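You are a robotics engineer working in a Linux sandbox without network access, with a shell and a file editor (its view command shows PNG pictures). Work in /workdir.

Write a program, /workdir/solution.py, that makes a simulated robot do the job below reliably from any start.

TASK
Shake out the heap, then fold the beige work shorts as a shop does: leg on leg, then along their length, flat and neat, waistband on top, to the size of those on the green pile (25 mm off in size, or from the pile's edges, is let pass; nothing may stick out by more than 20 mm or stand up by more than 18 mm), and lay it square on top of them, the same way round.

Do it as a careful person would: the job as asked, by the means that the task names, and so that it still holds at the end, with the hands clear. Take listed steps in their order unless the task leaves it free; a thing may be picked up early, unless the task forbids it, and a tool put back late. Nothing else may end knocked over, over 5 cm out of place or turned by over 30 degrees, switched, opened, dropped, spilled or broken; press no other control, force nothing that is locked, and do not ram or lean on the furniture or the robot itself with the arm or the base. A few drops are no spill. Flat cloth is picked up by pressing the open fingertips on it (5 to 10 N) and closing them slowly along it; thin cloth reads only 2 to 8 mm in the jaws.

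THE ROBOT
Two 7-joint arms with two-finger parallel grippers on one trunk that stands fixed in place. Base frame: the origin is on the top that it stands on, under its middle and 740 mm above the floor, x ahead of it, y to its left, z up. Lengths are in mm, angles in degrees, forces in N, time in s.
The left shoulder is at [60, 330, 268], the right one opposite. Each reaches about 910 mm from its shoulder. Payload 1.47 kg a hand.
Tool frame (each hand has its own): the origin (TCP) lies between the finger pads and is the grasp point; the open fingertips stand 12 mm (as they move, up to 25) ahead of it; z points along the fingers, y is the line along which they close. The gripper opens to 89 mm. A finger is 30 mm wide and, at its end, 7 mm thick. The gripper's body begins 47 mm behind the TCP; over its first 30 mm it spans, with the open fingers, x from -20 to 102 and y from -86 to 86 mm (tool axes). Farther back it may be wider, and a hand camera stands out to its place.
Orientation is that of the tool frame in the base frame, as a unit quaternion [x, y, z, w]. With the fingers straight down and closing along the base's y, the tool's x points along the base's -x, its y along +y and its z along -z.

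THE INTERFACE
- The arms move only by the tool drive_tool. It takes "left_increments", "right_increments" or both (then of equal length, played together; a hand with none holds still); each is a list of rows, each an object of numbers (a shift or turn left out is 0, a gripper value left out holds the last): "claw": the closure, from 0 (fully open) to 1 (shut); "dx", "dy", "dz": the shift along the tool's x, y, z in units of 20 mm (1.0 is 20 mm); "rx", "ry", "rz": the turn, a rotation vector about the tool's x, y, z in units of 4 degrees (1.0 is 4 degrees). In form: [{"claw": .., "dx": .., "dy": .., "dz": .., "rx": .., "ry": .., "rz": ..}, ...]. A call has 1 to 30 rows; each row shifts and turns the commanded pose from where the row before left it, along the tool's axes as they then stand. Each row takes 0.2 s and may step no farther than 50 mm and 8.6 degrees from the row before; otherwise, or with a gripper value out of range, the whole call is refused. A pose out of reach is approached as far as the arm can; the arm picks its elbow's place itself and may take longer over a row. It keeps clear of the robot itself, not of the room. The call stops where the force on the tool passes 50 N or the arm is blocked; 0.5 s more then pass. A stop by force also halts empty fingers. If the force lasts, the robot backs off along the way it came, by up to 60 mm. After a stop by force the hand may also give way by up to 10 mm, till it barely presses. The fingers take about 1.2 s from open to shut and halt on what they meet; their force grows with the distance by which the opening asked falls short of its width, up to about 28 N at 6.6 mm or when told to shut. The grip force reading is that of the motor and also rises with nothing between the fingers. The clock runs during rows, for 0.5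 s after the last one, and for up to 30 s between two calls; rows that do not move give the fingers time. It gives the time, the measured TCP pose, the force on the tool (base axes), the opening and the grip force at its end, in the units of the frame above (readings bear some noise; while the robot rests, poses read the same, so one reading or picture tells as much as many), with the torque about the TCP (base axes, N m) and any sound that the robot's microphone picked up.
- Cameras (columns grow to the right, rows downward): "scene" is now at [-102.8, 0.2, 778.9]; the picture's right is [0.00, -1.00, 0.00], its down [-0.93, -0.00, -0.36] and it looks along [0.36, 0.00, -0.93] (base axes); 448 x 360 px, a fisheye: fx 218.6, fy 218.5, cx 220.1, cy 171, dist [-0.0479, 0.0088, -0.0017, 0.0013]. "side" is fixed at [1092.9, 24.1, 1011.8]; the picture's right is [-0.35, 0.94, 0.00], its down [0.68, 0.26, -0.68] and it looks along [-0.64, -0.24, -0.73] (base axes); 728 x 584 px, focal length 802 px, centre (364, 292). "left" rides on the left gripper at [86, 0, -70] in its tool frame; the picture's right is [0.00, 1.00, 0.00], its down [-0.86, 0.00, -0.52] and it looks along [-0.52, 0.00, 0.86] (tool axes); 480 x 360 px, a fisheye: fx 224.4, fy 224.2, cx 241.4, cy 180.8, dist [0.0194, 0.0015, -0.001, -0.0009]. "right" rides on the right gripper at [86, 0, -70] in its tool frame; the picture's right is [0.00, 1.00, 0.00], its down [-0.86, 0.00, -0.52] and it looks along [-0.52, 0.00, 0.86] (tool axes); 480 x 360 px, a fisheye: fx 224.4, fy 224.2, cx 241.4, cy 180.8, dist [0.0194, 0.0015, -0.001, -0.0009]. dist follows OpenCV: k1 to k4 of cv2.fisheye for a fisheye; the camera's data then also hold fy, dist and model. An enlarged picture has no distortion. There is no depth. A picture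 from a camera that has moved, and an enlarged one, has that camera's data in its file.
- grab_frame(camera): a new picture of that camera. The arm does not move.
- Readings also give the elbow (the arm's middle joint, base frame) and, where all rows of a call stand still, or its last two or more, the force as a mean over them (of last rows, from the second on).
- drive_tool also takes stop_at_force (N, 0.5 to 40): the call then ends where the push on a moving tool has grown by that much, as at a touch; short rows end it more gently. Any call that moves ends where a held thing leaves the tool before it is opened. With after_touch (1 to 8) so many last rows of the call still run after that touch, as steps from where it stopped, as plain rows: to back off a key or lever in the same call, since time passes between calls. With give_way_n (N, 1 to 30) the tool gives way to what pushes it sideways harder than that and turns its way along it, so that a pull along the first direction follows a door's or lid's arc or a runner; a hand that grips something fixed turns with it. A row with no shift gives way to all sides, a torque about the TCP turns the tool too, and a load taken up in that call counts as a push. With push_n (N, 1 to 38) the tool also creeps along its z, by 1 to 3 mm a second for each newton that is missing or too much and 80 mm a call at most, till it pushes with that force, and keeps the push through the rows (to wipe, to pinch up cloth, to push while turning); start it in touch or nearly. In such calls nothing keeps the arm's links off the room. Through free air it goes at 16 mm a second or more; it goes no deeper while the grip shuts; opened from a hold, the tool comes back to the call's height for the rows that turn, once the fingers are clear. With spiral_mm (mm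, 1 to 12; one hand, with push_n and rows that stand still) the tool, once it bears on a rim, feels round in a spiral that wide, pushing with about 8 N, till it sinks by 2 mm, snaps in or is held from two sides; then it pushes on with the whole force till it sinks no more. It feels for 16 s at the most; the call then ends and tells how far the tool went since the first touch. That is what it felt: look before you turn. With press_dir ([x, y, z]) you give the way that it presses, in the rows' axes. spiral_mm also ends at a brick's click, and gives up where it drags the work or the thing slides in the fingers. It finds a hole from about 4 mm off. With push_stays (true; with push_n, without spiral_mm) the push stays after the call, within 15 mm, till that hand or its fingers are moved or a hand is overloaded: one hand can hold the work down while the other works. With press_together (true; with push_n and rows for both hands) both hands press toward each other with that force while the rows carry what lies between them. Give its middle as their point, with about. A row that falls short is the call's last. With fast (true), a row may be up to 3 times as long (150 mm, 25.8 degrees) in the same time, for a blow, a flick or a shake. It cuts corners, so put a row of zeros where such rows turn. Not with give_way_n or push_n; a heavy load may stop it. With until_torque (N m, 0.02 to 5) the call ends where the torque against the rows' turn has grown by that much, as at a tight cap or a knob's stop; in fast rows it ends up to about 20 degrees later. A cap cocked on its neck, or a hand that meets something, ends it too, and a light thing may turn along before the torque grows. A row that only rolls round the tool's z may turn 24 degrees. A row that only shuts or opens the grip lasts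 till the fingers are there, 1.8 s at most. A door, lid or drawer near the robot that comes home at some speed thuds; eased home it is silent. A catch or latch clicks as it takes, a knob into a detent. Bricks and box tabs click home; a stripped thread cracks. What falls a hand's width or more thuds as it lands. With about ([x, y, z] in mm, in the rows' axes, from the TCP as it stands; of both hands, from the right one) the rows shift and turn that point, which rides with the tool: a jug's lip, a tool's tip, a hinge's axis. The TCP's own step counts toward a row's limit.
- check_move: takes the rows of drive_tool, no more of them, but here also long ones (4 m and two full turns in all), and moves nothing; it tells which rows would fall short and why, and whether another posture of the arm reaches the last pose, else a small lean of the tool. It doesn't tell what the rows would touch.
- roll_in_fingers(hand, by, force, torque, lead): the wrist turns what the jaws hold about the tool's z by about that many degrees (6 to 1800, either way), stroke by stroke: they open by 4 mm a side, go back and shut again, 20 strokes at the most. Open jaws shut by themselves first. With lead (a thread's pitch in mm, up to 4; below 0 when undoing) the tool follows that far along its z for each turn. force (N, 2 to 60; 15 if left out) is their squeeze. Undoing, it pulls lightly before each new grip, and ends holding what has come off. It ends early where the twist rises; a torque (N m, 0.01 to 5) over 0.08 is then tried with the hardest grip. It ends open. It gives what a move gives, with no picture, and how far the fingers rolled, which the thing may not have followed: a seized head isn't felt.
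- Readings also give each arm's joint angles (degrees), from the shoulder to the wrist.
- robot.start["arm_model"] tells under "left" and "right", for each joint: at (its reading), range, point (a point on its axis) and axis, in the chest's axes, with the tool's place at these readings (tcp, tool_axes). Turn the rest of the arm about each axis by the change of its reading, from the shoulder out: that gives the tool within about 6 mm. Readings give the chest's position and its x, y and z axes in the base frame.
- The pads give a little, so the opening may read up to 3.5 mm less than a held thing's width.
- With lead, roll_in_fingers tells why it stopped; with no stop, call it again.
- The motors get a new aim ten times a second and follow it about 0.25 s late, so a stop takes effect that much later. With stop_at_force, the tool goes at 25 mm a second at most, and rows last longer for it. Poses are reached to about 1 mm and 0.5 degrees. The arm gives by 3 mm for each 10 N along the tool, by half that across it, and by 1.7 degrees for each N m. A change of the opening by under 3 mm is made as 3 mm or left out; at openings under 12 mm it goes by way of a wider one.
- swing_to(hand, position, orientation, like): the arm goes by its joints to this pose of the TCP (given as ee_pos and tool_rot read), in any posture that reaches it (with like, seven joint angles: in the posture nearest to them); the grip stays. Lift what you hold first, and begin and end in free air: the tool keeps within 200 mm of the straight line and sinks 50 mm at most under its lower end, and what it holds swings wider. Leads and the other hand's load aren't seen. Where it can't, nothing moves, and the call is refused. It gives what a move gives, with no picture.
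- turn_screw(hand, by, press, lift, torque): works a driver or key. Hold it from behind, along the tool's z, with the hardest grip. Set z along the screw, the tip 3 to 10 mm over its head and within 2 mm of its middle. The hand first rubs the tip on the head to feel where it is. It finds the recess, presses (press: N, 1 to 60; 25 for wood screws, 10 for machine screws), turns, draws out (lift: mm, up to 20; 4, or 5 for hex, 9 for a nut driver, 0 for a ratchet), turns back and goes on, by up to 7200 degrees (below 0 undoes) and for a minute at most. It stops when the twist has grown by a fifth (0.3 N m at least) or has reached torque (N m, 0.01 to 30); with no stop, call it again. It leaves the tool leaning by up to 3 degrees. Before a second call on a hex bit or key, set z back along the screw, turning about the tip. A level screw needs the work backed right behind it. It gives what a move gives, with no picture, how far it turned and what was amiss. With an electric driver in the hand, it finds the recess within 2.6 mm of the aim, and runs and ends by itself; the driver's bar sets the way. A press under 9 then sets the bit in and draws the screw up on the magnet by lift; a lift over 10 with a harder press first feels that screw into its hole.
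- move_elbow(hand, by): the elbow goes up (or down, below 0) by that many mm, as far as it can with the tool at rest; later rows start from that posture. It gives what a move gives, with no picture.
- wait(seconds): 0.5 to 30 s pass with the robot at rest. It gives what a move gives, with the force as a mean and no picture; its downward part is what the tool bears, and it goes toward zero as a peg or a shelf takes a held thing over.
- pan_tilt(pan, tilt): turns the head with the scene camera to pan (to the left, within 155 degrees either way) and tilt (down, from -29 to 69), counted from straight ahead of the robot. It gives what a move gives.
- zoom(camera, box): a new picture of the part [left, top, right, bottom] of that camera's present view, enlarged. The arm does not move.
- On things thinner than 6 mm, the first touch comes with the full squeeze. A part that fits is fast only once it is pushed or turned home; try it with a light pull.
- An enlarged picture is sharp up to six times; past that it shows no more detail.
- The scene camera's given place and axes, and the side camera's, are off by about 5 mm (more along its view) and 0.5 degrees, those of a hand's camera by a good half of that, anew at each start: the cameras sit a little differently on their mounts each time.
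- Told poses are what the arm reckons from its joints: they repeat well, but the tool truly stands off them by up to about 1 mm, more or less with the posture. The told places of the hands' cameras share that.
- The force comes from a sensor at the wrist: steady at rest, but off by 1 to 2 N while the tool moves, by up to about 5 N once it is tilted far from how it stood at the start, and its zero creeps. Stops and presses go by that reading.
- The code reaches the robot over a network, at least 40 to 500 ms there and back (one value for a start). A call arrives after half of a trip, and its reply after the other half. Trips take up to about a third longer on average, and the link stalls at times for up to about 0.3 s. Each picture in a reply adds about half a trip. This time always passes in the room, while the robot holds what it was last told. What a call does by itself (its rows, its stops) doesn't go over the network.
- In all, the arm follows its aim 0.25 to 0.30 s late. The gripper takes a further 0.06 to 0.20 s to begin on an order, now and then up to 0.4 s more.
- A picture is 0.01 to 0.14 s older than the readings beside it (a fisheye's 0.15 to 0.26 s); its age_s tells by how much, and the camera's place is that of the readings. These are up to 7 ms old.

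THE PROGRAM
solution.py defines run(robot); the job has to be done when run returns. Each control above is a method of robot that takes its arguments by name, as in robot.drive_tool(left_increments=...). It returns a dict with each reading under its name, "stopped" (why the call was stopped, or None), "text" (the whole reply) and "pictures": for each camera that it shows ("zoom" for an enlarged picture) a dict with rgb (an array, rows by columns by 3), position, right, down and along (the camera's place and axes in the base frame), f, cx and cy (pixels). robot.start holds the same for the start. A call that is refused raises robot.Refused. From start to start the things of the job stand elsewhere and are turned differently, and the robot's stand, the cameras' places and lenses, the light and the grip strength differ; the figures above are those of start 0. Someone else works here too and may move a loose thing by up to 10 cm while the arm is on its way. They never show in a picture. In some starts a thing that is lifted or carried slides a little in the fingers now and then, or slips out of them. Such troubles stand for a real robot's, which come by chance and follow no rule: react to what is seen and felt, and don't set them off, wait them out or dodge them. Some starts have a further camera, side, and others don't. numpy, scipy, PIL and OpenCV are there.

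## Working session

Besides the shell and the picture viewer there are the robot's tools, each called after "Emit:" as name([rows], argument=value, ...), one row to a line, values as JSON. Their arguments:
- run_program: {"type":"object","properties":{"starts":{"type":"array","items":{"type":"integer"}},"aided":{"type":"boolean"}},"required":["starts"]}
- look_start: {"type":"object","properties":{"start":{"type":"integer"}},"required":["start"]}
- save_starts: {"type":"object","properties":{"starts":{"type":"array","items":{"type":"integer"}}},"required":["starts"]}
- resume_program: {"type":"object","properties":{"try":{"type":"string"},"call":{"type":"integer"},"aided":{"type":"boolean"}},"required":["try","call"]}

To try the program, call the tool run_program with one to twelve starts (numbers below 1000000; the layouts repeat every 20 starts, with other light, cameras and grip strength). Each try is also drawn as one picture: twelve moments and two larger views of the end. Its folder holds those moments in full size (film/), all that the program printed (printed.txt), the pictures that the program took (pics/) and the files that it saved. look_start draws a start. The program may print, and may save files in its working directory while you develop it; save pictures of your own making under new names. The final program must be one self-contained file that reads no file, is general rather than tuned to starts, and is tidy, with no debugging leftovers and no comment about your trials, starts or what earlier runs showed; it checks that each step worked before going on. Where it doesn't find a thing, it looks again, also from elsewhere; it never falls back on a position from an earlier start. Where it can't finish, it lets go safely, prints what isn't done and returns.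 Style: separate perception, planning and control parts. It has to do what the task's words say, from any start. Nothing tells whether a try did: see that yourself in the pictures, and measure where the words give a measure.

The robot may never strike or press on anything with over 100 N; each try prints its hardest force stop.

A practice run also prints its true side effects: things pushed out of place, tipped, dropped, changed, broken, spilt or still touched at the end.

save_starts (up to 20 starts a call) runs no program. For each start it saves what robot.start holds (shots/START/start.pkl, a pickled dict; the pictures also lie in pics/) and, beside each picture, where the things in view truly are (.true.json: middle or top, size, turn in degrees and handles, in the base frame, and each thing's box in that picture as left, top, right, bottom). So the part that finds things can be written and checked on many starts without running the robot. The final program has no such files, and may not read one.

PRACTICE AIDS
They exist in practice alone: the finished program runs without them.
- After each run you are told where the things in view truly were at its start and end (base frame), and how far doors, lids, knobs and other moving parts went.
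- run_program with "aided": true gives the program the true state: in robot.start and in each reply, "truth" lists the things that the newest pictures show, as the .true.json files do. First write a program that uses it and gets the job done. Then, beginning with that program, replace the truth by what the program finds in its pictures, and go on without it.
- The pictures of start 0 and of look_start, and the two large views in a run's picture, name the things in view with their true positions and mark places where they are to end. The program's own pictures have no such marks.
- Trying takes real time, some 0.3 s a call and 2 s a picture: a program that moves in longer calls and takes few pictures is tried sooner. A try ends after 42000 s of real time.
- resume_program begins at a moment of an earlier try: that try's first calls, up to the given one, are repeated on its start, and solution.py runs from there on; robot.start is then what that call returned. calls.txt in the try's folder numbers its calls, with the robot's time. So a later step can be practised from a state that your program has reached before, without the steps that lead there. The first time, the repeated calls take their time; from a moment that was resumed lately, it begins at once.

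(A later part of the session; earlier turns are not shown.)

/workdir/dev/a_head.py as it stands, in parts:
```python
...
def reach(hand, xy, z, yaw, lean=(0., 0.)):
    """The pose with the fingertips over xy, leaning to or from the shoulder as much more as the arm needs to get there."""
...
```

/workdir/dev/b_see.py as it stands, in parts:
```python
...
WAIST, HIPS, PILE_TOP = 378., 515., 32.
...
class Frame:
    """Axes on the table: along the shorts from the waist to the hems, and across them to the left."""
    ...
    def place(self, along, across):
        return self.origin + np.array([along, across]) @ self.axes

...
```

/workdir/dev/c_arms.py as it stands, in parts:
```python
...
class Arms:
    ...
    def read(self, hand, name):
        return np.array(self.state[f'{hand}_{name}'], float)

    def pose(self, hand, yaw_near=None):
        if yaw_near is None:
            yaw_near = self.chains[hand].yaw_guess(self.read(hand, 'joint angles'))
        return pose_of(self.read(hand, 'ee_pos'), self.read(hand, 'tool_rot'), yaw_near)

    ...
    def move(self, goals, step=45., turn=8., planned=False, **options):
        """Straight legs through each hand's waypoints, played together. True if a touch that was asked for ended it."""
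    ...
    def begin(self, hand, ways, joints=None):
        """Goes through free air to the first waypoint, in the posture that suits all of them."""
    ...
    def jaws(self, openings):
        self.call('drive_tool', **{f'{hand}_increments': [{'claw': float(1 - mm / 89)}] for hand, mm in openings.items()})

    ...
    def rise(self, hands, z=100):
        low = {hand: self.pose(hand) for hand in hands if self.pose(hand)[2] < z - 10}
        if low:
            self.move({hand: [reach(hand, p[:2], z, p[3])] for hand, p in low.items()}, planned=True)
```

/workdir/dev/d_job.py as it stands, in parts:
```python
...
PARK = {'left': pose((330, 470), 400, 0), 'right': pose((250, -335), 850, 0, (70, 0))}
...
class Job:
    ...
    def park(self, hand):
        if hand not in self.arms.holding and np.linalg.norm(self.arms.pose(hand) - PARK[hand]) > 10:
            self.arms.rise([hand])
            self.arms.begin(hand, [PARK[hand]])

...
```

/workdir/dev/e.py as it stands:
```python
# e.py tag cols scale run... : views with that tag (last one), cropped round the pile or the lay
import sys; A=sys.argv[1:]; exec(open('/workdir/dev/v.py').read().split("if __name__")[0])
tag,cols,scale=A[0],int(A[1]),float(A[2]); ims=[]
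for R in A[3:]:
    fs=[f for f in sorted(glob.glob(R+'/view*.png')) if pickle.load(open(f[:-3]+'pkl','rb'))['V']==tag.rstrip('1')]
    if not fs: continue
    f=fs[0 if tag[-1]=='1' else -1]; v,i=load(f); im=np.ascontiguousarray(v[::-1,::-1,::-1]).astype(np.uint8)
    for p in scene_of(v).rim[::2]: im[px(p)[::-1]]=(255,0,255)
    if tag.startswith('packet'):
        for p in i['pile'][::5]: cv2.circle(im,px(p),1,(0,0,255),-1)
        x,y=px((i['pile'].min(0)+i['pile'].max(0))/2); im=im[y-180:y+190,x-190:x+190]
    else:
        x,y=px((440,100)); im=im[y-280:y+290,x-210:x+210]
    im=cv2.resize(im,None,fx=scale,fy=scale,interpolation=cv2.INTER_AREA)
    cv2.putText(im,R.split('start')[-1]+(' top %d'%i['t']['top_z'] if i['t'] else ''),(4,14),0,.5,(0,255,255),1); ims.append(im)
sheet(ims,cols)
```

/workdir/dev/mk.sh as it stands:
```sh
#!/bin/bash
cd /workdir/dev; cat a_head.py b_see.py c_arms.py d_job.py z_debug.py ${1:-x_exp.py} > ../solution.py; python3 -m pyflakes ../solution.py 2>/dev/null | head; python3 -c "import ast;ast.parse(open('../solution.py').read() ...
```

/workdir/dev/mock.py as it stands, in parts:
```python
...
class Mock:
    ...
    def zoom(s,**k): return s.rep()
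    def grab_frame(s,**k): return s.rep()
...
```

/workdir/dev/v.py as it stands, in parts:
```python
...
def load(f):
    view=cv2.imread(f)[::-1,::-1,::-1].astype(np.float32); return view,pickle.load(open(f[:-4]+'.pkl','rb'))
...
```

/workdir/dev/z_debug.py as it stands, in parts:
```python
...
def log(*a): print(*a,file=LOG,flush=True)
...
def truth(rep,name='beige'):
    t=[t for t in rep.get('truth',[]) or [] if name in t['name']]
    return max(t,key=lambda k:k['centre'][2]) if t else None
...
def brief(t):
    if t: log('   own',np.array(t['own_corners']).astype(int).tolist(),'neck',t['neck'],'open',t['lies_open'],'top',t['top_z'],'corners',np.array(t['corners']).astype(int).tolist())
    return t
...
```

View /workdir/tmp/m1.png

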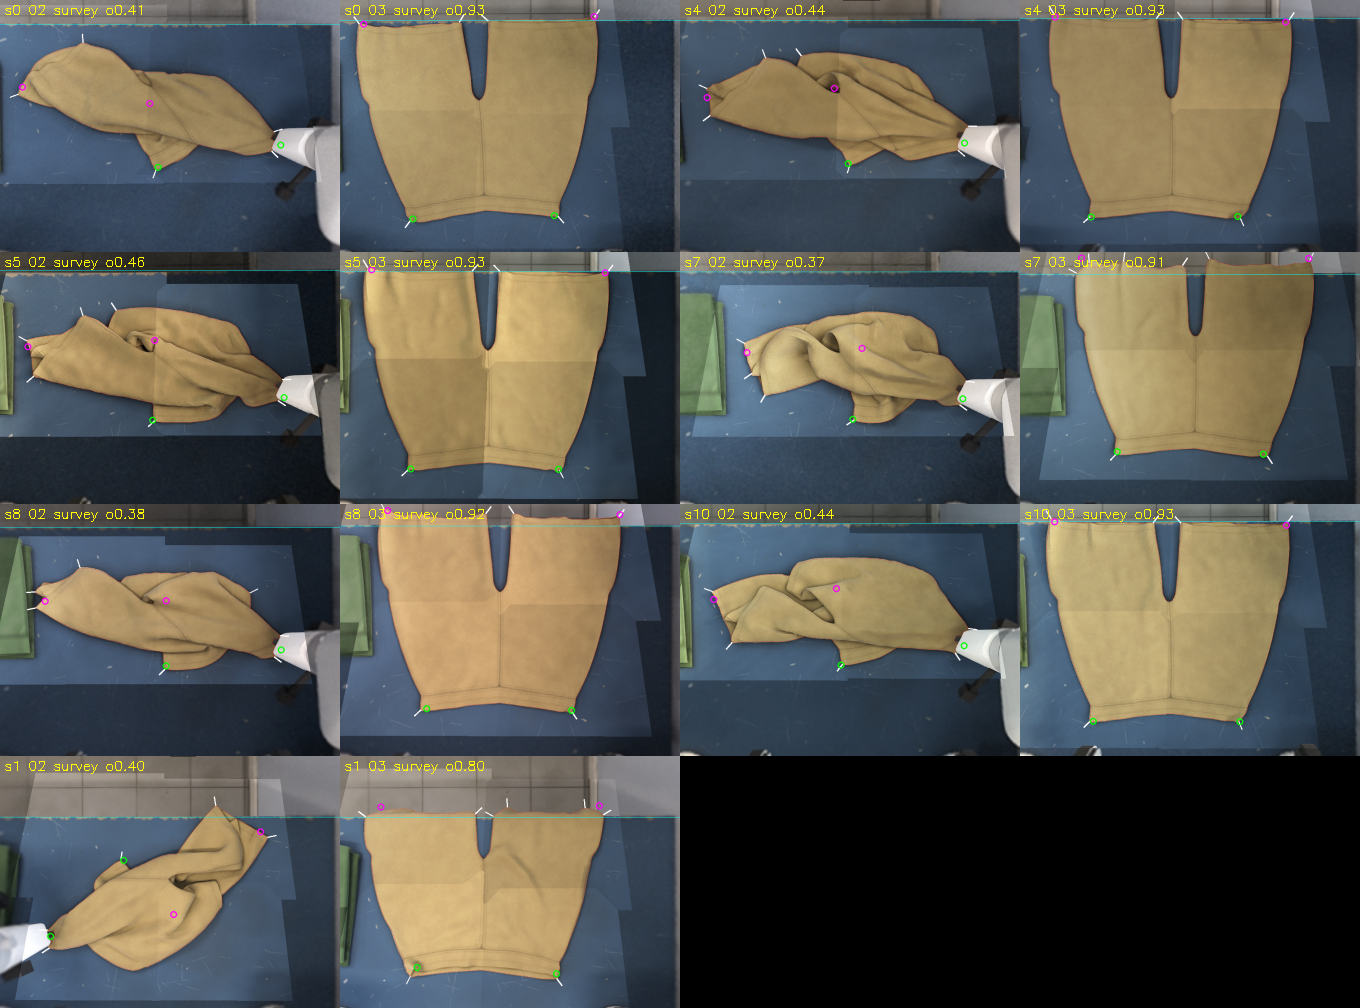

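```bash
cd /workdir; python3 dev/e.py packet1 4 .9 runs/031_start{0,1,4,5,7,8,10}; cat > tmp/px.py <<'E'
exec(open('/workdir/dev/v.py').read().split("if __name__")[0])
for f in ['031_start15/view07','031_start5/view05','031_start7/view05','031_start8/view05','031_start10/view05','031_start0/view05']:
    v,i=load('/workdir/runs/'+f+'.png'); m=v[...,0]>238
    print(f,i['V'],m.sum(),np.percentile(v[m],[2,25,50,75,98],axis=0).astype(int).tolist() if m.sum() else '')
E
python3 tmp/px.py; grep -E "^(half|F2|errors)" runs/031_start{0,1,4,5,7,8,10}/log.txt | cut -c10-330
```

```text
031_start15/view07 survey 78296 [[243, 206, 141], [254, 238, 188], [255, 245, 197], [255, 252, 204], [255, 255, 225]]
031_start5/view05 packet 34797 [[239, 199, 78], [243, 218, 163], [247, 226, 177], [250, 238, 202], [255, 249, 237]]
031_start7/view05 packet 31957 [[239, 218, 95], [242, 226, 175], [245, 231, 183], [249, 237, 192], [255, 253, 223]]
031_start8/view05 packet 33462 [[239, 214, 162], [243, 218, 168], [247, 223, 173], [253, 230, 183], [255, 251, 212]]
031_start10/view05 packet 58409 [[241, 209, 66], [254, 234, 170], [255, 246, 185], [255, 255, 207], [255, 255, 251]]
031_start0/view05 packet 701 [[239, 206, 69], [239, 209, 73], [240, 210, 76], [241, 212, 79], [245, 215, 102]]
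start0/log.txt:half right [14. 15. 16. 18. 18. 19. 18. 19. 19. 19. 19. 22. 28. 35. 38. 39. 37. 36. 35. 35.] left [21. 21. 22. 21. 20. 19. 18. 16. 15. 13. 12. 12. 12.  5.  3.  4.  4.  5.  6.  8.] near -13.949771198854508
start0/log.txt:F2 [array([414.1,  15.9]), array([403.2, 261.1])]
start0/log.txt:errors near right far left [-127.2    7.5    0.3    3.7]
start1/log.txt:half right [19. 20. 18. 17. 17. 15. 14. 14. 14. 13. 14. 13. 15. 16. 18. 19.] left [24. 20. 21. 21. 18. 12. 10.  7.  5.  4.  5.  4.  5.  3.  2.  0.] near -2.1412779542219385
start1/log.txt:F2 [array([408.1,   6.3]), array([412.2, 252.4])]
start1/log.txt:errors near right far left [13.   2.  -3.4 -8.1]
start1/log.txt:errors near right far left [18.7 -3.   0.5 -6.7]
start4/log.txt:half right [ 7.  6.  4.  3.  3.  1.  2.  2.  3.  3.  5.  8. 12. 17. 20. 23. 24. 24. 23. 22.] left [ 9.  7.  7.  7.  7.  6.  5.  3.  2.  0. -1. -1. -0.  2. -3. -4. -5. -4. -4. -3.] near -10.19852184497063
start4/log.txt:F2 [array([417.6, -24. ]), array([419.9, 224.9])]
start4/log.txt:errors near right far left [ -0.4 -11.1   1.5 -15.8]
start4/log.txt:errors near right far left [  4.  -11.5   6.5 -16.7]
start5/log.txt:half right [12. 12. 10.  9.  9.  8.  7.  7.  9. 10. 13. 21. 29. 34. 31. 29. 28. 28. 28. 28.] left [12. 11. 12. 13. 12. 11. 11. 11. 10.  9.  7.  7.  7.  3. -1. -2. -3. -4. -4. -5.] near -19.435887479948114
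start5/log.txt:F2 [array([416.3,  -9.8]), array([415.4, 244. ])]
start5/log.txt:errors near right far left [  7.4 -39.    7.2 -83.5]
start7/log.txt:half right [13. 14. 16. 17. 18. 16. 15. 14. 14. 15. 15. 17. 21. 22. 21. 20. 21. 22. 20.] left [ 18.  14.  16.  16.  15.  12.  12.  10.   8.   5.   4.   3.   3.   3.  -0.   0.   0. -15. -13.] near -10.466605858858102
start7/log.txt:F2 [array([452., -69.]), array([456., 172.])]
start7/log.txt:errors near right far left [ 8.9  5.3 -6.6 18.9]
start7/log.txt:errors near right far left [11.5  4.1  0.2 17.9]
start8/log.txt:half right [13. 14. 14. 14. 15. 15. 14. 15. 18. 18. 19. 21. 26. 29. 30. 32. 34. 36. 38.] left [17. 15. 16. 17. 18. 18. 17. 16. 15. 15. 15. 15. 15. 10.  8.  9.  8.  6.  6.] near -11.151891597595903
start8/log.txt:F2 [array([442.7, -30. ]), array([443.5, 217.6])]
start8/log.txt:errors near right far left [ 2.3  2.5 -0.2 -5. ]
start8/log.txt:errors near right far left [ 4.8 -1.   3.9 -4. ]
start10/log.txt:half right [ 6.  6.  4.  2.  1.  0. -1.  0.  2.  4.  7. 11. 16. 21. 23. 25. 28. 30. 33. 35.] left [ 9.  7.  5.  5.  4.  4.  4.  6.  7.  6.  5.  4.  5.  4. -0. -2. -3. -3. -3.  2.] near -5.899676430174673
start10/log.txt:F2 [array([417.4, -20.9]), array([415.6, 233. ])]
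start10/log.txt:errors near right far left [  11.8   -5.6    1.6 -140.5]
```

View /workdir/tmp/m.png

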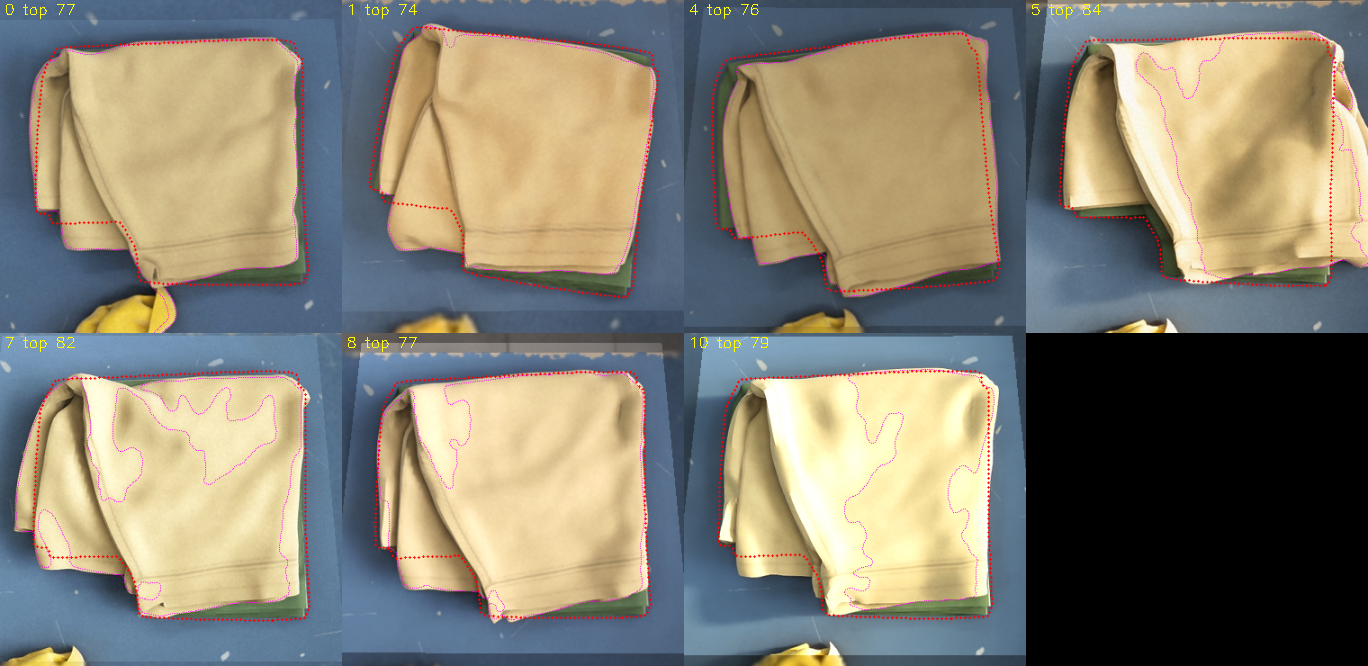

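```bash
cd /workdir; for s in 0 4 10; do grep -B3 -A7 -m1 "^span" runs/031_start$s/log.txt | cut -c1-190; echo; done;  grep -B2 -A5 "^span 373" runs/031_start15/log.txt | cut -c1-190; echo; awk '/^second/,/^VIEW 4/' runs/031_start12/log.txt | cut -c1-270 | head -70
```

```text
t=78.8 r=1465 drive L[338, -46, 200, -110, 0, 0] F[ 0.  -0.2 -0.4] w2.9 g27 m133 R[381, -344, 199, 155, 0, 0] F[ 0.8  0.1 -0.7] w1.6 g28 m48  | [41, 1, 13, 120, 0, 58, -56] [-8, -28, 5, 148,
t=82.3 r=1549 drive L[418, 137, 559, -110, 5, -3] F[-0.4 -0.4 -1.3] w2.9 g28 m136 R[416, -168, 562, 110, 5, 2] F[ 0.1  0.6 -1.1] w1.6 g28 m63  | [30, -2, -1, 63, 0, 113, -82] [-10, -4, 31, 6
t=85.5 r=1619 drive L[418, 188, 559, -110, 6, -3] F[ 0.  -1.5 -1.2] w2.9 g28 m136 R[416, -166, 561, 110, 5, 2] F[ 0.   1.4 -1.3] w1.6 g28 m63 stopped in row 6 (left hand): the force on the t
span 345.9077168858338
t=86.5 r=1639 drive L[418, 158, 560, -110, 4, -2] F[-0.1 -0.6 -1.3] w2.9 g28 m136 R[419, -189, 560, 110, 3, 1] F[-0.1  1.6 -0.4] w1.6 g28 m59  | [28, -2, -2, 63, 0, 115, -84] [-11, -3, 30, 6
t=88.3 r=1678 drive L[419, 158, 557, -110, 4, -2] F[ 0.5 -0.9 -2.9] w2.9 g28 m136 R[419, -189, 559, 110, 3, 2] F[-0.1  0.1 -2.2] w1.6 g28 m59  | [27, -2, -2, 63, 0, 115, -84] [-10, -3, 29, 6
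t=95.8 r=1836 drive L[467, 158, 70, -110, 0, 0] F[ 1.2 -0.6 -0.3] w2.9 g28 m137 R[466, -190, 67, 110, 0, 0] F[ 1.1  0.1 -0.2] w1.6 g28 m46  | [27, 10, -4, 134, 1, 36, -88] [-12, 10, 31, 137,
t=98.1 r=1900 drive L[216, 155, 41, -110, -6, 7] F[ 0.6 -0.2  0.5] w2.9 g28 m78 R[218, -184, 42, 110, -11, -9] F[ 1.2  0.4 -0.3] w1.6 g28 m88  | [40, -16, 9, 168, 5, 37, -65] [5, -20, 43, 16
t=99.5 r=1936 drive L[216, 155, 41, -110, -6, 7] F[-0.1 -0.3  0. ] w40.0 g0 m78 R[219, -184, 42, 110, -10, -9] F[ 0.2 -0.3  0.4] w39.6 g0 m88  | [40, -16, 9, 168, 4, 37, -65] [5, -20, 43, 16
t=100.9 r=1950 drive L[224, 147, 111, -110, -6, 6] F[0.1 0.2 0. ] w40.0 g0 m124 R[231, -172, 111, 110, -10, -9] F[ 0.7  0.1 -0.4] w39.6 g0 m71  | [43, -28, 6, 162, 3, 54, -64] [7, -31, 37, 1
t=103.1 r=1953 swing L[330, 471, 400, 0, 0, 0] F[-0.1 -0.2  0.2] w40.0 g0 m145 R[231, -172, 111, 110, -10, -9] F[ 0.7  0.  -0.1] w39.6 g0 m71  | [17, -38, -28, 117, -17, 98, -8] [7, -31, 37,

t=112.1 r=1987 drive L[348, -76, 199, -110, 0, 0] F[ 0.1  0.1 -0.2] w2.4 g27 m130 R[380, -341, 199, 154, 0, 0] F[ 0.   0.  -0.5] w2.8 g26 m51  | [35, 7, 20, 114, -3, 60, -53] [-7, -28, 5, 14
t=115.3 r=2058 drive L[416, 135, 559, -110, 6, -4] F[ 0.2 -0.9 -1.3] w2.4 g27 m136 R[420, -165, 560, 110, 4, 2] F[ 0.   0.3 -1. ] w2.8 g27 m62  | [23, -3, 5, 65, 1, 112, -82] [-9, -3, 31, 62
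t=118.8 r=2124 drive L[416, 184, 558, -110, 6, -4] F[ 0.1 -2.6 -0.9] w2.4 g27 m137 R[420, -163, 560, 110, 4, 3] F[ 0.   2.2 -1.1] w2.8 g27 m62 stopped in row 7 (left hand): the force on the 
span 338.093724690006
t=120.2 r=2154 drive L[419, 155, 560, -110, 5, -2] F[ 0.5 -1.  -1.3] w2.4 g27 m136 R[418, -186, 560, 110, 4, 1] F[ 0.1  0.9 -1.2] w2.8 g27 m59  | [22, -2, 4, 62, 0, 114, -84] [-10, -4, 29, 6
t=122.5 r=2199 drive L[418, 155, 559, -110, 4, -2] F[ 0.7 -1.6 -1.7] w2.4 g27 m136 R[418, -185, 559, 110, 4, 1] F[ 0.1  0.9 -1.2] w2.8 g26 m60  | [21, -2, 5, 63, 0, 115, -84] [-10, -4, 29, 6
t=129.7 r=2340 drive L[466, 155, 69, -110, 0, 0] F[ 1.3 -0.9 -0.1] w2.4 g27 m137 R[467, -183, 67, 110, 0, 0] F[ 1.1  0.8 -0.2] w2.8 g27 m47  | [19, 10, 4, 134, -1, 35, -86] [-11, 10, 30, 136
t=132.4 r=2394 drive L[216, 152, 42, -110, -6, 7] F[ 0.9 -1.1  0.7] w2.4 g27 m86 R[218, -179, 43, 110, -10, -9] F[0.6 0.5 0. ] w2.8 g27 m86  | [36, -16, 14, 167, 7, 37, -66] [6, -21, 43, 167
t=134.4 r=2419 drive L[217, 152, 42, -110, -6, 7] F[ 0.  -0.3  0.7] w40.4 g0 m83 R[218, -180, 43, 110, -10, -9] F[ 0.  -0.2  0.4] w39.6 g0 m86  | [36, -16, 15, 168, 6, 37, -66] [6, -21, 42, 
t=136.2 r=2422 drive L[224, 144, 111, -110, -6, 7] F[0.4 0.2 0.6] w40.4 g0 m130 R[230, -170, 112, 110, -10, -9] F[ 0.2 -0.1  0.1] w39.6 g0 m67  | [37, -28, 13, 162, 7, 54, -67] [8, -32, 36, 
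t=139.4 r=2425 swing L[331, 469, 400, 0, 0, 0] F[-0.1 -0.1  0.4] w40.4 g0 m147 R[230, -170, 112, 110, -10, -9] F[ 0.1 -0.1  0.1] w39.6 g0 m68  | [7, -35, -22, 117, -12, 96, -12] [8, -32, 36,

t=107.2 r=1852 drive L[351, -65, 199, -128, 0, 0] F[ 0.2  0.1 -0.9] w2.0 g25 m120 R[379, -342, 200, 154, 0, 0] F[ 0.2  0.2 -0.6] w2.7 g24 m48  | [24, 6, 31, 115, -4, 59, -72] [-6, -28, 4, 14
t=111.2 r=1941 drive L[418, 135, 560, -110, 6, -3] F[ 0.  -0.1 -1.1] w2.0 g26 m132 R[419, -162, 559, 110, 4, 2] F[ 0.4  0.3 -1.3] w2.7 g24 m62  | [12, -3, 16, 64, 1, 112, -82] [-6, -3, 29, 6
t=114.5 r=2000 drive L[418, 183, 559, -110, 6, -4] F[ 0.4 -2.2 -1.2] w2.0 g26 m135 R[419, -161, 559, 110, 4, 2] F[-0.2  1.7 -1.6] w2.7 g23 m62 stopped in row 6 (left hand): the force on the 
span 336.051257548834
t=115.7 r=2022 drive L[419, 154, 560, -110, 4, -2] F[ 0.1 -0.9 -0.9] w2.0 g26 m132 R[418, -184, 560, 110, 4, 1] F[-0.1  0.6 -1.3] w2.7 g23 m59  | [11, -2, 14, 62, 0, 115, -84] [-7, -4, 27, 6
t=117.9 r=2067 drive L[416, 154, 562, -110, 5, -2] F[ 0.5  0.  -0.5] w2.0 g26 m132 R[418, -183, 562, 110, 4, 2] F[-0.8  0.7 -0.7] w2.7 g23 m59  | [11, -3, 15, 63, 0, 114, -84] [-7, -4, 26, 6
t=125.0 r=2214 drive L[464, 152, 64, -110, 0, 0] F[ 1.3 -0.8  0. ] w2.0 g26 m134 R[464, -186, 65, 110, 0, 0] F[ 1.7  0.6 -0.7] w2.7 g23 m49  | [8, 11, 15, 135, -5, 35, -83] [-9, 10, 28, 137,
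t=128.5 r=2295 drive L[216, 151, 44, -110, -7, 7] F[ 0.8 -0.3  0. ] w2.0 g26 m89 R[218, -178, 42, 110, -9, -9] F[ 0.3  0.2 -0.3] w2.7 g23 m79  | [25, -17, 27, 167, 13, 39, -71] [10, -20, 38,
t=130.5 r=2327 drive L[216, 151, 44, -110, -6, 7] F[0.3 0.2 0.2] w40.2 g0 m86 R[218, -180, 42, 110, -10, -9] F[ 0.  -0.1 -0.2] w40.2 g0 m79  | [25, -17, 27, 167, 13, 38, -71] [10, -20, 38, 1
t=132.4 r=2331 drive L[224, 142, 113, -110, -6, 7] F[0.4 0.  0.2] w40.2 g0 m134 R[229, -168, 110, 110, -9, -9] F[-0.3 -0.2 -0.2] w40.2 g0 m61  | [26, -29, 24, 161, 13, 56, -72] [11, -31, 34,
t=134.8 r=2333 swing L[330, 470, 400, 0, 0, 0] F[0.4 0.1 0.1] w40.2 g0 m149 R[229, -168, 110, 110, -9, -9] F[-0.3 -0.3 -0.1] w40.2 g0 m61  | [-4, -33, -15, 117, -8, 95, -18] [11, -31, 34, 16

t=383.1 r=5542 drive L[418, 146, 560, -110, 5, -3] F[ 0.1  0.1 -1.1] w2.6 g22 m135 R[420, -176, 560, 110, 4, 2] F[ 0.1  0.3 -1.1] w2.9 g22 m61  | [37, -3, -9, 63, 0, 113, -82] [-10, -3, 30, 
t=386.9 r=5593 drive L[417, 208, 561, -110, 5, -3] F[ 0.1 -1.8 -1.1] w2.6 g22 m134 R[419, -174, 560, 110, 4, 2] F[-0.2  2.5 -0.9] w2.9 g22 m61 stopped in row 8 (left hand): the force on the 
span 373.3878098362413
t=388.1 r=5611 drive L[419, 172, 561, -110, 4, -2] F[-0.7 -0.7 -0.6] w2.6 g22 m134 R[419, -203, 560, 110, 3, 1] F[ 0.   1.1 -1. ] w2.9 g22 m57  | [35, -2, -10, 62, -1, 116, -86] [-11, -4, 28
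t=390.2 r=5641 drive L[418, 173, 558, -110, 3, -2] F[ 0.5 -0.7 -1.4] w2.6 g22 m134 R[420, -202, 560, 110, 3, 1] F[ 0.1  1.1 -1.6] w2.9 g22 m57  | [34, -2, -10, 62, 0, 116, -86] [-10, -4, 28,
t=397.2 r=5743 drive L[309, 171, 52, -110, -4, 4] F[ 1.1 -1.3 -0.4] w2.6 g22 m137 R[309, -200, 52, 110, -6, -5] F[ 0.7  1.7 -0.4] w2.9 g22 m75  | [39, -9, -6, 159, -4, 35, -73] [-4, -12, 34,
t=398.8 r=5765 drive L[218, 168, 42, -110, -7, 8] F[ 1.  -0.9 -0.1] w2.6 g22 m77 R[219, -198, 43, 110, -12, -10] F[ 0.2  0.8 -0.1] w2.9 g22 m80  | [45, -17, 1, 168, 0, 39, -64] [6, -19, 38, 
t=400.5 r=5785 drive L[219, 169, 42, -110, -8, 8] F[0.4 0.3 0.1] w40.3 g0 m80 R[219, -197, 42, 110, -12, -10] F[-0.4 -0.2  0.2] w39.7 g0 m80  | [45, -16, 1, 168, 0, 39, -65] [6, -19, 38, 167

second right [478.8  25.5] 113.11997768044978
t=77.6 r=1361 swing L[294, 208, 46, 22, -3, 2] F[ 0.3 -1.2 -0.3] w2.8 g25 m90 R[492, 32, 179, 113, -5, -2] F[-0.5  0.2 -0.3] w79.9 g0 m69  | [54, -16, -30, 167, -16, 32, 61] [-89, -53, 102, 89, 50, 86, -103] gap 100
t=79.0 r=1397 drive L[294, 208, 46, 22, -3, 2] F[ 0.4 -1.1 -0.3] w2.8 g25 m90 R[493, 32, 180, 113, -5, -2] F[-0.3  0.3 -0.6] w70.0 g0 m70  | [54, -16, -30, 167, -16, 32, 61] [-89, -53, 102, 88, 50, 86, -103] gap 100
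confirm right [488.   29.4] [-0.9 -0.5] 25
t=82.1 r=1482 drive L[294, 208, 46, 22, -3, 2] F[ 0.3 -1.  -0.4] w2.8 g26 m90 R[493, 32, 180, 113, -5, -2] F[-0.4  0.4 -0.7] w32.1 g0 m70  | [54, -16, -30, 167, -16, 32, 61] [-89, -53, 102, 88, 50, 86, -103] gap 100
t=83.9 r=1529 drive L[294, 208, 46, 22, -3, 2] F[ 0.3 -1.1 -0.3] w2.8 g25 m90 R[481, 26, 39, 113, -5, -2] F[-0.5  0.1 -0.9] w32.1 g0 m52  | [54, -16, -30, 167, -16, 32, 61] [-89, -60, 112, 99, 60, 71, -108] gap 74
t=92.0 r=1763 drive L[294, 208, 46, 22, -3, 2] F[ 0.2 -0.8 -0.3] w2.8 g24 m90 R[471, 22, 28, 113, -5, -2] F[-1.2 -0.4  7.2] w3.2 g9 m44  | [54, -16, -30, 167, -16, 32, 61] [-87, -60, 113, 102, 61, 69, -109] gap 64
t=93.0 r=1791 drive L[294, 208, 46, 22, -3, 2] F[ 0.1 -0.9 -0.6] w2.8 g25 m90 R[470, 22, 32, 113, -5, -2] F[-0.1  0.2  0. ] w3.2 g9 m44  | [54, -16, -30, 167, -16, 32, 61] [-87, -60, 112, 102, 61, 70, -109] gap 62
t=94.6 r=1834 drive L[294, 208, 46, 22, -3, 2] F[-0.2 -0.9 -0.4] w2.8 g25 m90 R[470, 22, 32, 113, -5, -2] F[-0.1  0.2 -0.2] w6.4 g0 m44  | [54, -16, -30, 167, -16, 32, 61] [-87, -60, 112, 102, 61, 70, -109] gap 62
t=95.9 r=1870 drive L[294, 208, 46, 22, -3, 2] F[ 0.  -0.9 -0.4] w2.8 g25 m90 R[470, 22, 32, 113, -5, -2] F[-0.7  0.   0.1] w2.8 g28 m44  | [54, -16, -30, 167, -16, 32, 61] [-87, -60, 112, 102, 61, 70, -109] gap 62
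t=97.5 r=1909 drive L[292, 210, 200, 22, 0, 0] F[ 0.  -0.2 -1.2] w2.8 g24 m157 R[468, 21, 200, 113, 0, 0] F[-0.5  0.1 -0.9] w2.8 g27 m52  | [50, -45, -20, 156, -15, 67, 64] [-77, -47, 96, 100, 48, 79, -104] gap 61
t=102.7 r=2030 drive L[415, 132, 560, -110, 6, -3] F[ 0.1 -0.4 -1.5] w2.8 g24 m79 R[418, -164, 560, 110, 5, 2] F[-0.3  0.5 -1.8] w2.8 g27 m81  | [97, -7, -59, 64, -8, 112, -76] [-73, -21, 66, 63, 25, 119, -104] gap 54
t=106.0 r=2101 drive L[415, 183, 560, -110, 6, -4] F[ 0.3 -1.8 -1.2] w2.8 g25 m97 R[418, -162, 559, 110, 5, 2] F[-0.3  2.1 -1.5] w2.8 g28 m80 stopped in row 6 (left hand): the force on the tool changed by as much as was asked; the commanded p | [94, -16, -52, 69, -15, 1
span 335.7633195940056
t=107.2 r=2125 drive L[418, 153, 560, -110, 5, -2] F[ 0.2 -1.1 -1.5] w2.8 g25 m74 R[418, -185, 560, 110, 4, 1] F[-0.2  0.9 -1.9] w2.8 g28 m78  | [95, -5, -62, 62, -6, 115, -80] [-74, -19, 67, 62, 23, 120, -105] gap 92
t=109.4 r=2169 drive L[418, 154, 561, -110, 5, -2] F[ 0.1 -0.7 -1.5] w2.8 g25 m76 R[418, -184, 561, 110, 4, 1] F[-0.5  1.2 -1.5] w2.8 g28 m74  | [93, -5, -61, 62, -5, 115, -80] [-71, -17, 67, 62, 20, 119, -103] gap 94
t=116.3 r=2320 drive L[306, 153, 50, -110, -3, 3] F[ 1.4 -1.5 -0.6] w2.8 g25 m72 R[310, -183, 51, 110, -5, -5] F[ 0.6  1.5 -0.6] w2.8 g28 m86  | [151, 19, -109, 158, 30, 37, -96] [-41, -33, 79, 157, 45, 48, -112] gap 78
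make_room left -2.576923101643388 58.19140596160173
REFUSED swing_to left [306. 153.  50.] [ 81. -11. -47. 159. -16.  34. -62.] swing_to was refused: it found no way there; nothing moved
t=118.1 r=2365 drive L[217, 150, 43, -110, -5, 6] F[ 1.  -0.6 -0.9] w2.8 g25 m18 R[219, -179, 42, 110, -10, -9] F[ 1.   0.7 -0.1] w2.8 g28 m101  | [170, 35, -110, 165, 46, 48, -94] [-21, -41, 75, 164, 49, 58, -103] gap 63
t=119.7 r=2395 drive L[217, 150, 43, -110, -5, 7] F[-0.1  0.5 -0.5] w40.0 g0 m18 R[219, -179, 41, 110, -9, -9] F[ 0.  -0.1 -0.4] w39.6 g0 m102  | [170, 35, -110, 165, 46, 48, -94] [-20, -42, 75, 164, 49, 58, -103] gap 63
make_room left -23.024634014108187 42.798476162870784
t=121.6 r=2431 swing L[192, 200, 12, -108, -16, 20] F[ 6.8 -0.5 12.8] w50.4 g16 m55 R[220, -179, 41, 110, -9, -9] F[-0.2 -0.1 -0.4] w39.6 g0 m102 stopped (left hand): the force on the tool passed its limit at 231 N (the readings are from after th | [153, 16, -100, 163, 
SETBACK stopped (left hand): the force on the tool passed its limit at 231 N (the readings are from after the stop); the commanded pose is now the measured one
t=122.6 r=2449 drive L[189, 200, 14, -107, -18, 21] F[ 5.4 -3.2 10.6] w48.0 g11 m50 R[220, -179, 41, 110, -9, -9] F[-0.3 -0.1 -0.5] w39.6 g0 m102  | [149, 14, -98, 162, 18, 49, -74] [-21, -42, 75, 164, 49, 58, -103] gap 116
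t=124.2 r=2477 drive L[205, 179, 72, -107, -18, 21] F[-1.4  0.8 -1.4] w40.0 g0 m84 R[230, -169, 109, 110, -9, -9] F[-0.2 -0.2 -0.7] w39.6 g0 m105 stopped in row 4 (left hand): the held thing left the tool; the commanded pose is now the measured o | [161, 25, -112, 155, 
SETBACK stopped in row 4 (left hand): the held thing left the tool; the commanded pose is now the measured one
t=125.2 r=2479 drive L[205, 179, 72, -107, -18, 21] F[-1.   0.1 -1.6] w40.0 g0 m83 R[230, -169, 109, 110, -9, -9] F[-0.2 -0.2 -0.5] w39.6 g0 m105  | [161, 25, -112, 155, 22, 66, -80] [-16, -49, 61, 158, 40, 72, -101] gap 95
t=126.8 r=2480 drive L[226, 155, 134, -107, -18, 21] F[-0.8  0.2 -1.4] w40.0 g0 m91 R[242, -158, 178, 110, -9, -9] F[-0.2  0.3 -0.7] w39.6 g0 m105  | [160, 31, -115, 145, 21, 80, -82] [-17, -51, 52, 149, 33, 84, -100] gap 73
t=130.8 r=2484 swing L[330, 470, 400, 0, 0, 0] F[ 0.2  0.3 -0.8] w40.0 g0 m146 R[242, -158, 178, 110, -9, -9] F[-0.3  0.2 -0.8] w39.6 g0 m105  | [16, -38, -27, 117, -16, 97, -8] [-17, -51, 52, 149, 33, 84, -100] gap 342
t=134.1 r=2487 swing L[330, 470, 400, 0, 0, 0] F[ 0.1  0.3 -0.7] w40.0 g0 m146 R[335, -100, 490, 0, 15, 0] F[-0.3 -0.2 -0.4] w39.6 g0 m105  | [16, -38, -27, 117, -16, 97, -8] [-19, -38, 36, 100, 18, 96, 18] gap 392
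t=135.7 r=2489 drive L[330, 470, 400, 0, 0, 0] F[ 0.1  0.2 -0.7] w40.0 g0 m146 R[335, -100, 490, 0, 15, 0] F[-0.3 -0.2 -0.4] w79.7 g0 m105  | [16, -38, -27, 117, -16, 97, -8] [-19, -38, 37, 100, 18, 96, 18] gap 392
VIEW 3 survey t=136 A[ 182 -163] w38 a91 B[170 208] w30 a95
   own [[603, 256, -58], [605, -232, -69], [182, -160, 13], [180, 193, 8]] neck [189.0, 21.0, 9.0] open 0.84 top 21.0 corners [[588, -256, -11], [616, 262, -54], [171, 203, 15], [182, -160, 13]]
lay [170.1 208.2] [ 181.5 -162.7] 371.12453004258435 [175.8  24.7] -0.2317282325225989 21.487194 507.24258638175166
pair_room [68.5  3.6 39.7] {'left': array([ 49.8, -62.6,   0. , 167.9,  -1. ,  80.8, -74.2]), 'right': array([  13. ,  -72.2,   35.9,  165.8,   33.7,   82.5, -109.7])}
t=143.3 r=2501 swing L[330, 470, 400, 0, 0, 0] F[ 0.2  0.2 -0.7] w40.0 g0 m146 R[178, -165, 180, 131, 1, 0] F[-0.3  0.  -0.2] w79.7 g0 m7  | [16, -38, -27, 117, -16, 97, -8] [16, -70, 34, 166, 31, 81, -107] gap 339
t=145.5 r=2503 swing L[168, 208, 180, -125, -3, 6] F[ 0.1  0.4 -0.7] w40.0 g0 m82 R[178, -165, 180, 131, 1, 0] F[-0.4 -0.1 -0.3] w79.7 g0 m8  | [50, -62, 0, 168, -1, 81, -74] [16, -70, 34, 166, 31, 81, -107] gap 138
t=147.1 r=2504 drive L[168, 208, 180, -124, -3, 6] F[ 0.   0.6 -0.7] w70.0 g0 m81 R[178, -165, 180, 131, 1, 0] F[-0.2  0.  -0.4] w69.6 g0 m8  | [50, -62, 0, 168, -1, 81, -74] [16, -70, 34, 166, 31, 81, -107] gap 138
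confirm right [ 181.5 -162.7] [2.7 2.3] 25
confirm left [170.1 208.2] [-3.3 -2.5] 25
t=151.1 r=2511 drive L[168, 208, 180, -124, -3, 6] F[ 0.1  0.4 -0.7] w32.1 g0 m81 R[178, -165, 180, 131, 1, 0] F[-0.3 -0.1 -0.4] w31.6 g0 m8  | [50, -62, 0, 168, -1, 81, -74] [16, -70, 34, 166, 31, 81, -107] gap 138
t=153.0 r=2519 drive L[180, 194, 40, -124, -13, 17] F[-0.7  0.5 -1. ] w32.1 g0 m82 R[194, -151, 40, 131, -6, -10] F[-0.1 -0.3 -0.8] w31.6 g0 m94  | [50, -16, 0, 168, -1, 49, -74] [-2, -30, 65, 166, 37, 48, -104] gap 89
t=161.2 r=2688 drive L[186, 192, 29, -124, -13, 16] F[-0.6  0.4  5.7] w2.8 g11 m85 R[201, -144, 29, 131, -6, -10] F[1.6 1.  6.2] w0.8 g0 m80  | [49, -12, -1, 167, -2, 45, -74] [-7, -24, 69, 165, 34, 42, -102] gap 81
t=162.2 r=2709 drive L[185, 192, 34, -124, -13, 16] F[-0.3 -0.1 -1.4] w2.8 g11 m85 R[201, -146, 34, 131, -6, -10] F[ 0.1  0.2 -0.8] w0.8 g0 m85  | [49, -14, -1, 167, -2, 47, -74] [-6, -25, 68, 164, 34, 44, -102] gap 83
t=163.7 r=2738 drive L[185, 192, 34, -124, -13, 16] F[-0.8  0.4 -1.5] w6.0 g0 m85 R[200, -146, 34, 131, -6, -10] F[ 0.   0.2 -0.7] w3.6 g0 m85  | [49, -14, -1, 167, -2, 47, -74] [-6, -25, 68, 164, 34, 44, -102] gap 82
t=165.1 r=2765 drive L[186, 192, 34, -124, -13, 16] F[ 0.1 -0.1 -1.7] w2.4 g28 m85 R[200, -146, 34, 131, -6, -10] F[ 0.1  0.3 -0.7] w0.0 g23 m85  | [49, -14, -1, 167, -2, 47, -74] [-6, -25, 68, 164, 34, 44, -102] gap 82
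MISS [('right', Bite(opening=32.0, inset=10.0, sweep=10.0, tilt=5.0))]
t=166.9 r=2800 drive L[186, 192, 34, -124, -13, 16] F[ 0.1  0.2 -1.6] w2.4 g28 m85 R[200, -146, 34, 131, -6, -10] F[-0.2  0.2 -0.4] w40.0 g0 m85  | [49, -14, -1, 167, -2, 47, -74] [-6, -25, 68, 164, 34, 44, -102] gap 82
t=168.4 r=2832 drive L[186, 192, 34, -124, -13, 16] F[ 0.1  0.  -1.4] w2.4 g28 m85 R[208, -134, 103, 131, -6, -10] F[-0.3  0.  -0.6] w40.0 g0 m105  | [49, -14, -1, 167, -2, 47, -74] [1, -38, 55, 159, 32, 63, -104] gap 102
t=169.8 r=2859 drive L[186, 192, 34, -124, -13, 16] F[ 0.1  0.1 -1.4] w2.4 g27 m85 R[202, -144, 179, 131, 0, 0] F[-0.1 -0.1 -1.2] w40.0 g0 m39  | [49, -14, -1, 167, -2, 47, -74] [11, -60, 37, 162, 32, 75, -109] gap 161
t=171.4 r=2891 drive L[186, 192, 34, -124, -13, 16] F[ 0.2 -0.1 -1.4] w2.4 g28 m85 R[202, -144, 180, 131, 0, 0] F[-0.3 -0.3 -0.8] w70.0 g0 m39  | [49, -14, -1, 167, -2, 47, -74] [11, -60, 37, 162, 32, 75, -109] gap 161
confirm right [ 184.3 -160.5] [-2.5 -2. ] 25
t=174.2 r=2938 drive L[186, 192, 34, -124, -13, 16] F[ 0.  -0.3 -1.4] w2.4 g28 m85 R[202, -144, 180, 131, 0, 0] F[-0.2 -0.2 -1. ] w36.0 g0 m39  | [49, -14, -1, 167, -2, 47, -74] [11, -60, 37, 162, 32, 75, -109] gap 161
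t=176.1 r=2973 drive L[186, 192, 34, -124, -13, 16] F[ 0.  -0.1 -1.7] w2.4 g28 m85 R[202, -143, 40, 131, -6, -8] F[-0.1 -0.1 -0.6] w36.0 g0 m92  | [49, -14, -1, 167, -2, 47, -74] [-3, -28, 64, 165, 37, 45, -105] gap 84
t=190.7 r=3330 drive L[186, 192, 34, -124, -13, 16] F[-0.2 -1.3 -1.6] w2.8 g28 m85 R[203, -143, 28, 131, -6, -8] F[1.6 2.  6.5] w0.8 g0 m83  | [49, -14, -1, 167, -2, 47, -74] [-5, -24, 67, 166, 37, 40, -104] gap 82
t=191.6 r=3349 drive L[186, 192, 34, -124, -13, 16] F[-0.1 -0.5 -1.3] w2.4 g28 m85 R[201, -146, 32, 131, -6, -8] F[-0.1  0.3 -0.7] w0.4 g0 m89  | [49, -14, -1, 167, -2, 47, -74] [-3, -26, 65, 166, 37, 42, -105] gap 85
t=193.2 r=3376 drive L[186, 192, 34, -124, -13, 16] F[-0.2 -0.2 -1.5] w2.4 g28 m85 R[201, -145, 33, 131, -6, -8] F[-0.1  0.  -0.7] w3.2 g0 m88  | [49, -14, -1, 167, -2, 47, -74] [-3, -26, 65, 166, 37, 43, -105] gap 85
t=194.5 r=3402 drive L[186, 192, 34, -124, -13, 16] F[-0.3 -0.4 -1.4] w2.4 g28 m85 R[201, -145, 33, 131, -6, -8] F[-0.3 -0.1 -0.7] w0.0 g23 m88  | [49, -14, -1, 167, -2, 47, -74] [-3, -26, 65, 166, 37, 43, -105] gap 85
MISS [('right', Bite(opening=36.0, inset=24.0, sweep=0.0, tilt=0.0))]
t=196.1 r=3433 drive L[186, 192, 34, -124, -13, 16] F[-0.1 -0.1 -1.7] w2.4 g28 m85 R[201, -145, 33, 131, -6, -8] F[-0.5 -0.4 -0.6] w40.0 g0 m88  | [49, -14, -1, 167, -2, 47, -74] [-3, -26, 65, 166, 37, 43, -105] gap 85
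t=197.7 r=3464 drive L[186, 192, 34, -124, -13, 16] F[-0.3 -0.1 -1.6] w2.4 g28 m85 R[209, -136, 102, 131, -6, -8] F[ 0.  -0.2 -0.7] w40.0 g0 m100  | [49, -14, -1, 167, -2, 47, -74] [2, -39, 53, 160, 34, 62, -106] gap 107
t=198.9 r=3490 drive L[186, 192, 34, -124, -13, 16] F[-0.2 -0.2 -1.4] w2.4 g28 m85 R[200, -147, 180, 131, 0, 0] F[-0.2  0.  -0.9] w40.0 g0 m36  | [49, -14, -1, 167, -2, 47, -74] [12, -61, 36, 162, 32, 76, -109] gap 164
t=200.5 r=3528 drive L[186, 192, 34, -124, -13, 16] F[-0.2 -0.2 -1.2] w2.4 g28 m85 R[200, -147, 180, 131, 0, 0] F[-0.2 -0.1 -1. ] w70.0 g0 m37  | [49, -14, -1, 167, -2, 47, -74] [12, -60, 36, 162, 32, 76, -109] gap 164
confirm right [ 181.7 -162.5] [-4.9  1.7] 25
t=203.1 r=3586 drive L[186, 192, 34, -124, -13, 16] F[-0.1 -0.1 -1.2] w2.4 g28 m85 R[200, -147, 180, 131, 0, 0] F[-0.2  0.  -1. ] w36.0 g0 m37  | [49, -14, -1, 167, -2, 47, -74] [12, -60, 36, 162, 32, 76, -109] gap 164
t=204.9 r=3622 drive L[186, 192, 34, -124, -13, 16] F[-0.3 -0.1 -1.3] w2.4 g28 m85 R[198, -141, 40, 131, -6, -8] F[-0.3 -0.2 -0.5] w36.0 g0 m93  | [49, -14, -1, 167, -2, 47, -74] [-2, -28, 65, 165, 38, 45, -104] gap 82
t=214.7 r=3867 drive L[186, 192, 34, -124, -13, 16] F[-0.5 -1.5 -1.6] w2.8 g28 m85 R[199, -141, 28, 131, -5, -8] F[1.3 2.2 6.6] w0.0 g0 m84  | [49, -14, -1, 167, -2, 47, -74] [-4, -24, 68, 166, 38, 40, -104] gap 80
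t=215.6 r=3894 drive L[185, 192, 34, -124, -13, 16] F[-0.3 -0.1 -1.5] w2.4 g28 m85 R[196, -143, 33, 131, -5, -8] F[-0.7 -0.4 -0.5] w0.0 g0 m89  | [49, -14, -1, 167, -2, 47, -74] [-2, -27, 66, 166, 38, 43, -104] gap 82
t=217.4 r=3937 drive L[186, 192, 34, -124, -13, 16] F[-0.3 -0.2 -1.3] w2.4 g28 m85 R[197, -143, 33, 131, -6, -8] F[-0.3 -0.3 -0.9] w2.4 g0 m89  | [49, -14, -1, 167, -2, 47, -74] [-2, -26, 66, 166, 38, 43, -104] gap 83
```

```bash
cd /workdir; ls runs/031_start7 runs/031_start7/film | head -50; for s in 1 4 7 8; do awk '/^errors/{p=1} p' runs/031_start$s/log.txt | grep -oE "top [0-9.]+" | tr '\n' ' '; echo; done; tail -40 runs/031_start7/calls.txt | cut -c1-100; python3 dev/e.py packet 4 .9 runs/031_start{1,4,7,8}
```

```text
runs/031_start7:
calls.txt
film
film.png
log.txt
pics
printed.txt
solution.py
view01.pkl
view01.png
view02.pkl
view02.png
view03.pkl
view03.png
view04.pkl
view04.png
view05.pkl
view05.png
view06.pkl
view06.png

runs/031_start7/film:
00_0s.png
01_19s.png
02_42s.png
03_54s.png
04_76s.png
05_98s.png
06_118s.png
07_151s.png
08_178s.png
09_200s.png
10_238s.png
11_276s.png
top 70.0 top 70.0 top 70.0 top 69.0 top 69.0 
top 65.0 top 65.0 top 64.0 top 60.0 top 60.0 
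top 68.0 top 68.0 top 68.0 top 68.0 top 68.0 
top 71.0 top 71.0 top 71.0 top 64.0 top 64.0 
113 184.5 s drive_tool
114 184.5 s zoom
115 187.6 s drive_tool
116 191.5 s drive_tool
117 193.3 s drive_tool
118 194.7 s drive_tool
119 196.9 s drive_tool
120 200.3 s swing_to
121 203.9 s swing_to
122 205.3 s drive_tool
123 205.4 s grab_frame
124 205.9 s zoom
125 208.6 s swing_to
126 210.7 s drive_tool
127 211.7 s drive_tool
128 216.1 s drive_tool
129 221.0 s drive_tool
130 225.6 s drive_tool
131 228.2 s drive_tool
132 228.3 s grab_frame
133 229.4 s drive_tool
134 233.8 s drive_tool
135 238.4 s drive_tool
136 238.5 s grab_frame
137 239.8 s drive_tool
138 244.2 s drive_tool
139 248.8 s drive_tool
140 253.5 s drive_tool
141 253.5 s grab_frame
142 255.8 s drive_tool
143 261.0 s drive_tool
144 265.7 s drive_tool
145 268.3 s drive_tool
146 268.4 s grab_frame
147 269.6 s drive_tool
148 271.4 s swing_to
149 273.5 s drive_tool
150 273.5 s grab_frame
151 274.0 s zoom
152 275.8 s swing_to
```

View /workdir/tmp/m.png

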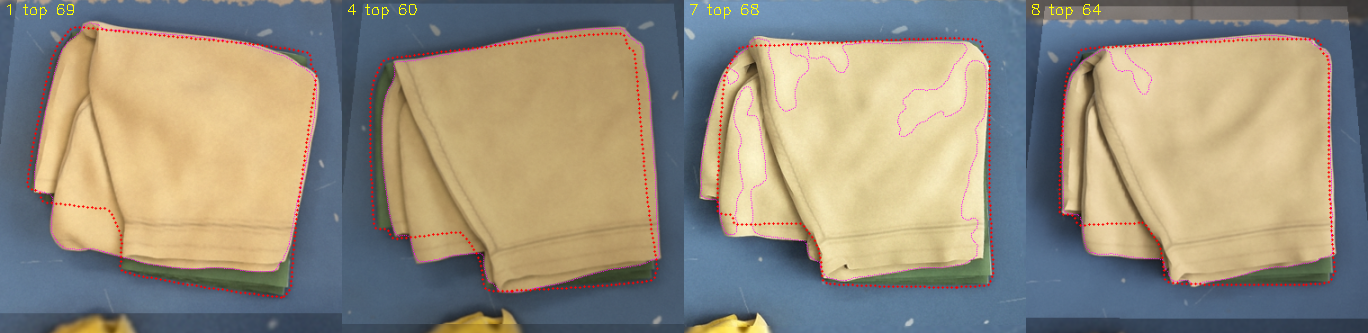

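```bash
cd /workdir; cat > dev/x_p2.py <<'E'
def vary(): pass
def _run(robot):
    job=Job(robot); a=job.arms; i=pickle.load(open('/workdir/runs/031_start7/view06.pkl','rb')); F=Frame(*i['frame'])
    n=[0]
    def side():
        a.begin('left',[PARK['left']])
        a.begin('right',[pose(F.place(140,-230),190,-90,(0,55))]); a.jaws({'right':89}); a.move({'right':[pose(F.place(140,-230),130,-90,(0,55))]})
        rep=robot.zoom(camera='right',box=[110,110,370,230]); p=rep['pictures']['zoom']; n[0]+=1
        pickle.dump(p,open('side%d.pkl'%n[0],'wb')); cv2.imwrite('side%d.png'%n[0],p['rgb'][...,::-1]); log('SIDE'); brief(truth(rep))
        a.move({'right':[pose(F.place(140,-230),220,-90,(0,55))]}); job.park('right')
    def top():
        t=truth(robot.grab_frame(camera='left')); log('TOP',t and t['top_z'])
    def pats(row,z=23):
        P=lambda xy,h: reach('left',xy,PILE_TOP+h,F.angle)
        a.move({'left':[P(row[0],65)]})
        for k in range(0,len(row),3):
            a.move({'left':[P(xy,h) for xy in row[k:k+3] for h in (62,z,z,z,62)]},step=45,planned=True)
        top()
    side()
    a.begin('left',[reach('left',F.place(250,30),200,F.angle),reach('left',F.place(250,280),55,F.angle),reach('left',F.place(20,30),55,F.angle)]); a.jaws({'left':20})
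    for j,(al,w) in enumerate([(258,255),(232,255),(204,250),(176,240),(146,230),(116,215),(86,205),(56,190),(28,175)]):
        row=[F.place(al,c) for c in np.linspace(25,w-8,5 if w>215 else 4)]; log('ROW',al)
        pats(row[::1 if j%2==0 else -1])
    a.rise(['left'],220); side()
E
dev/mk.sh x_p2.py
```

```text
(no output)
```

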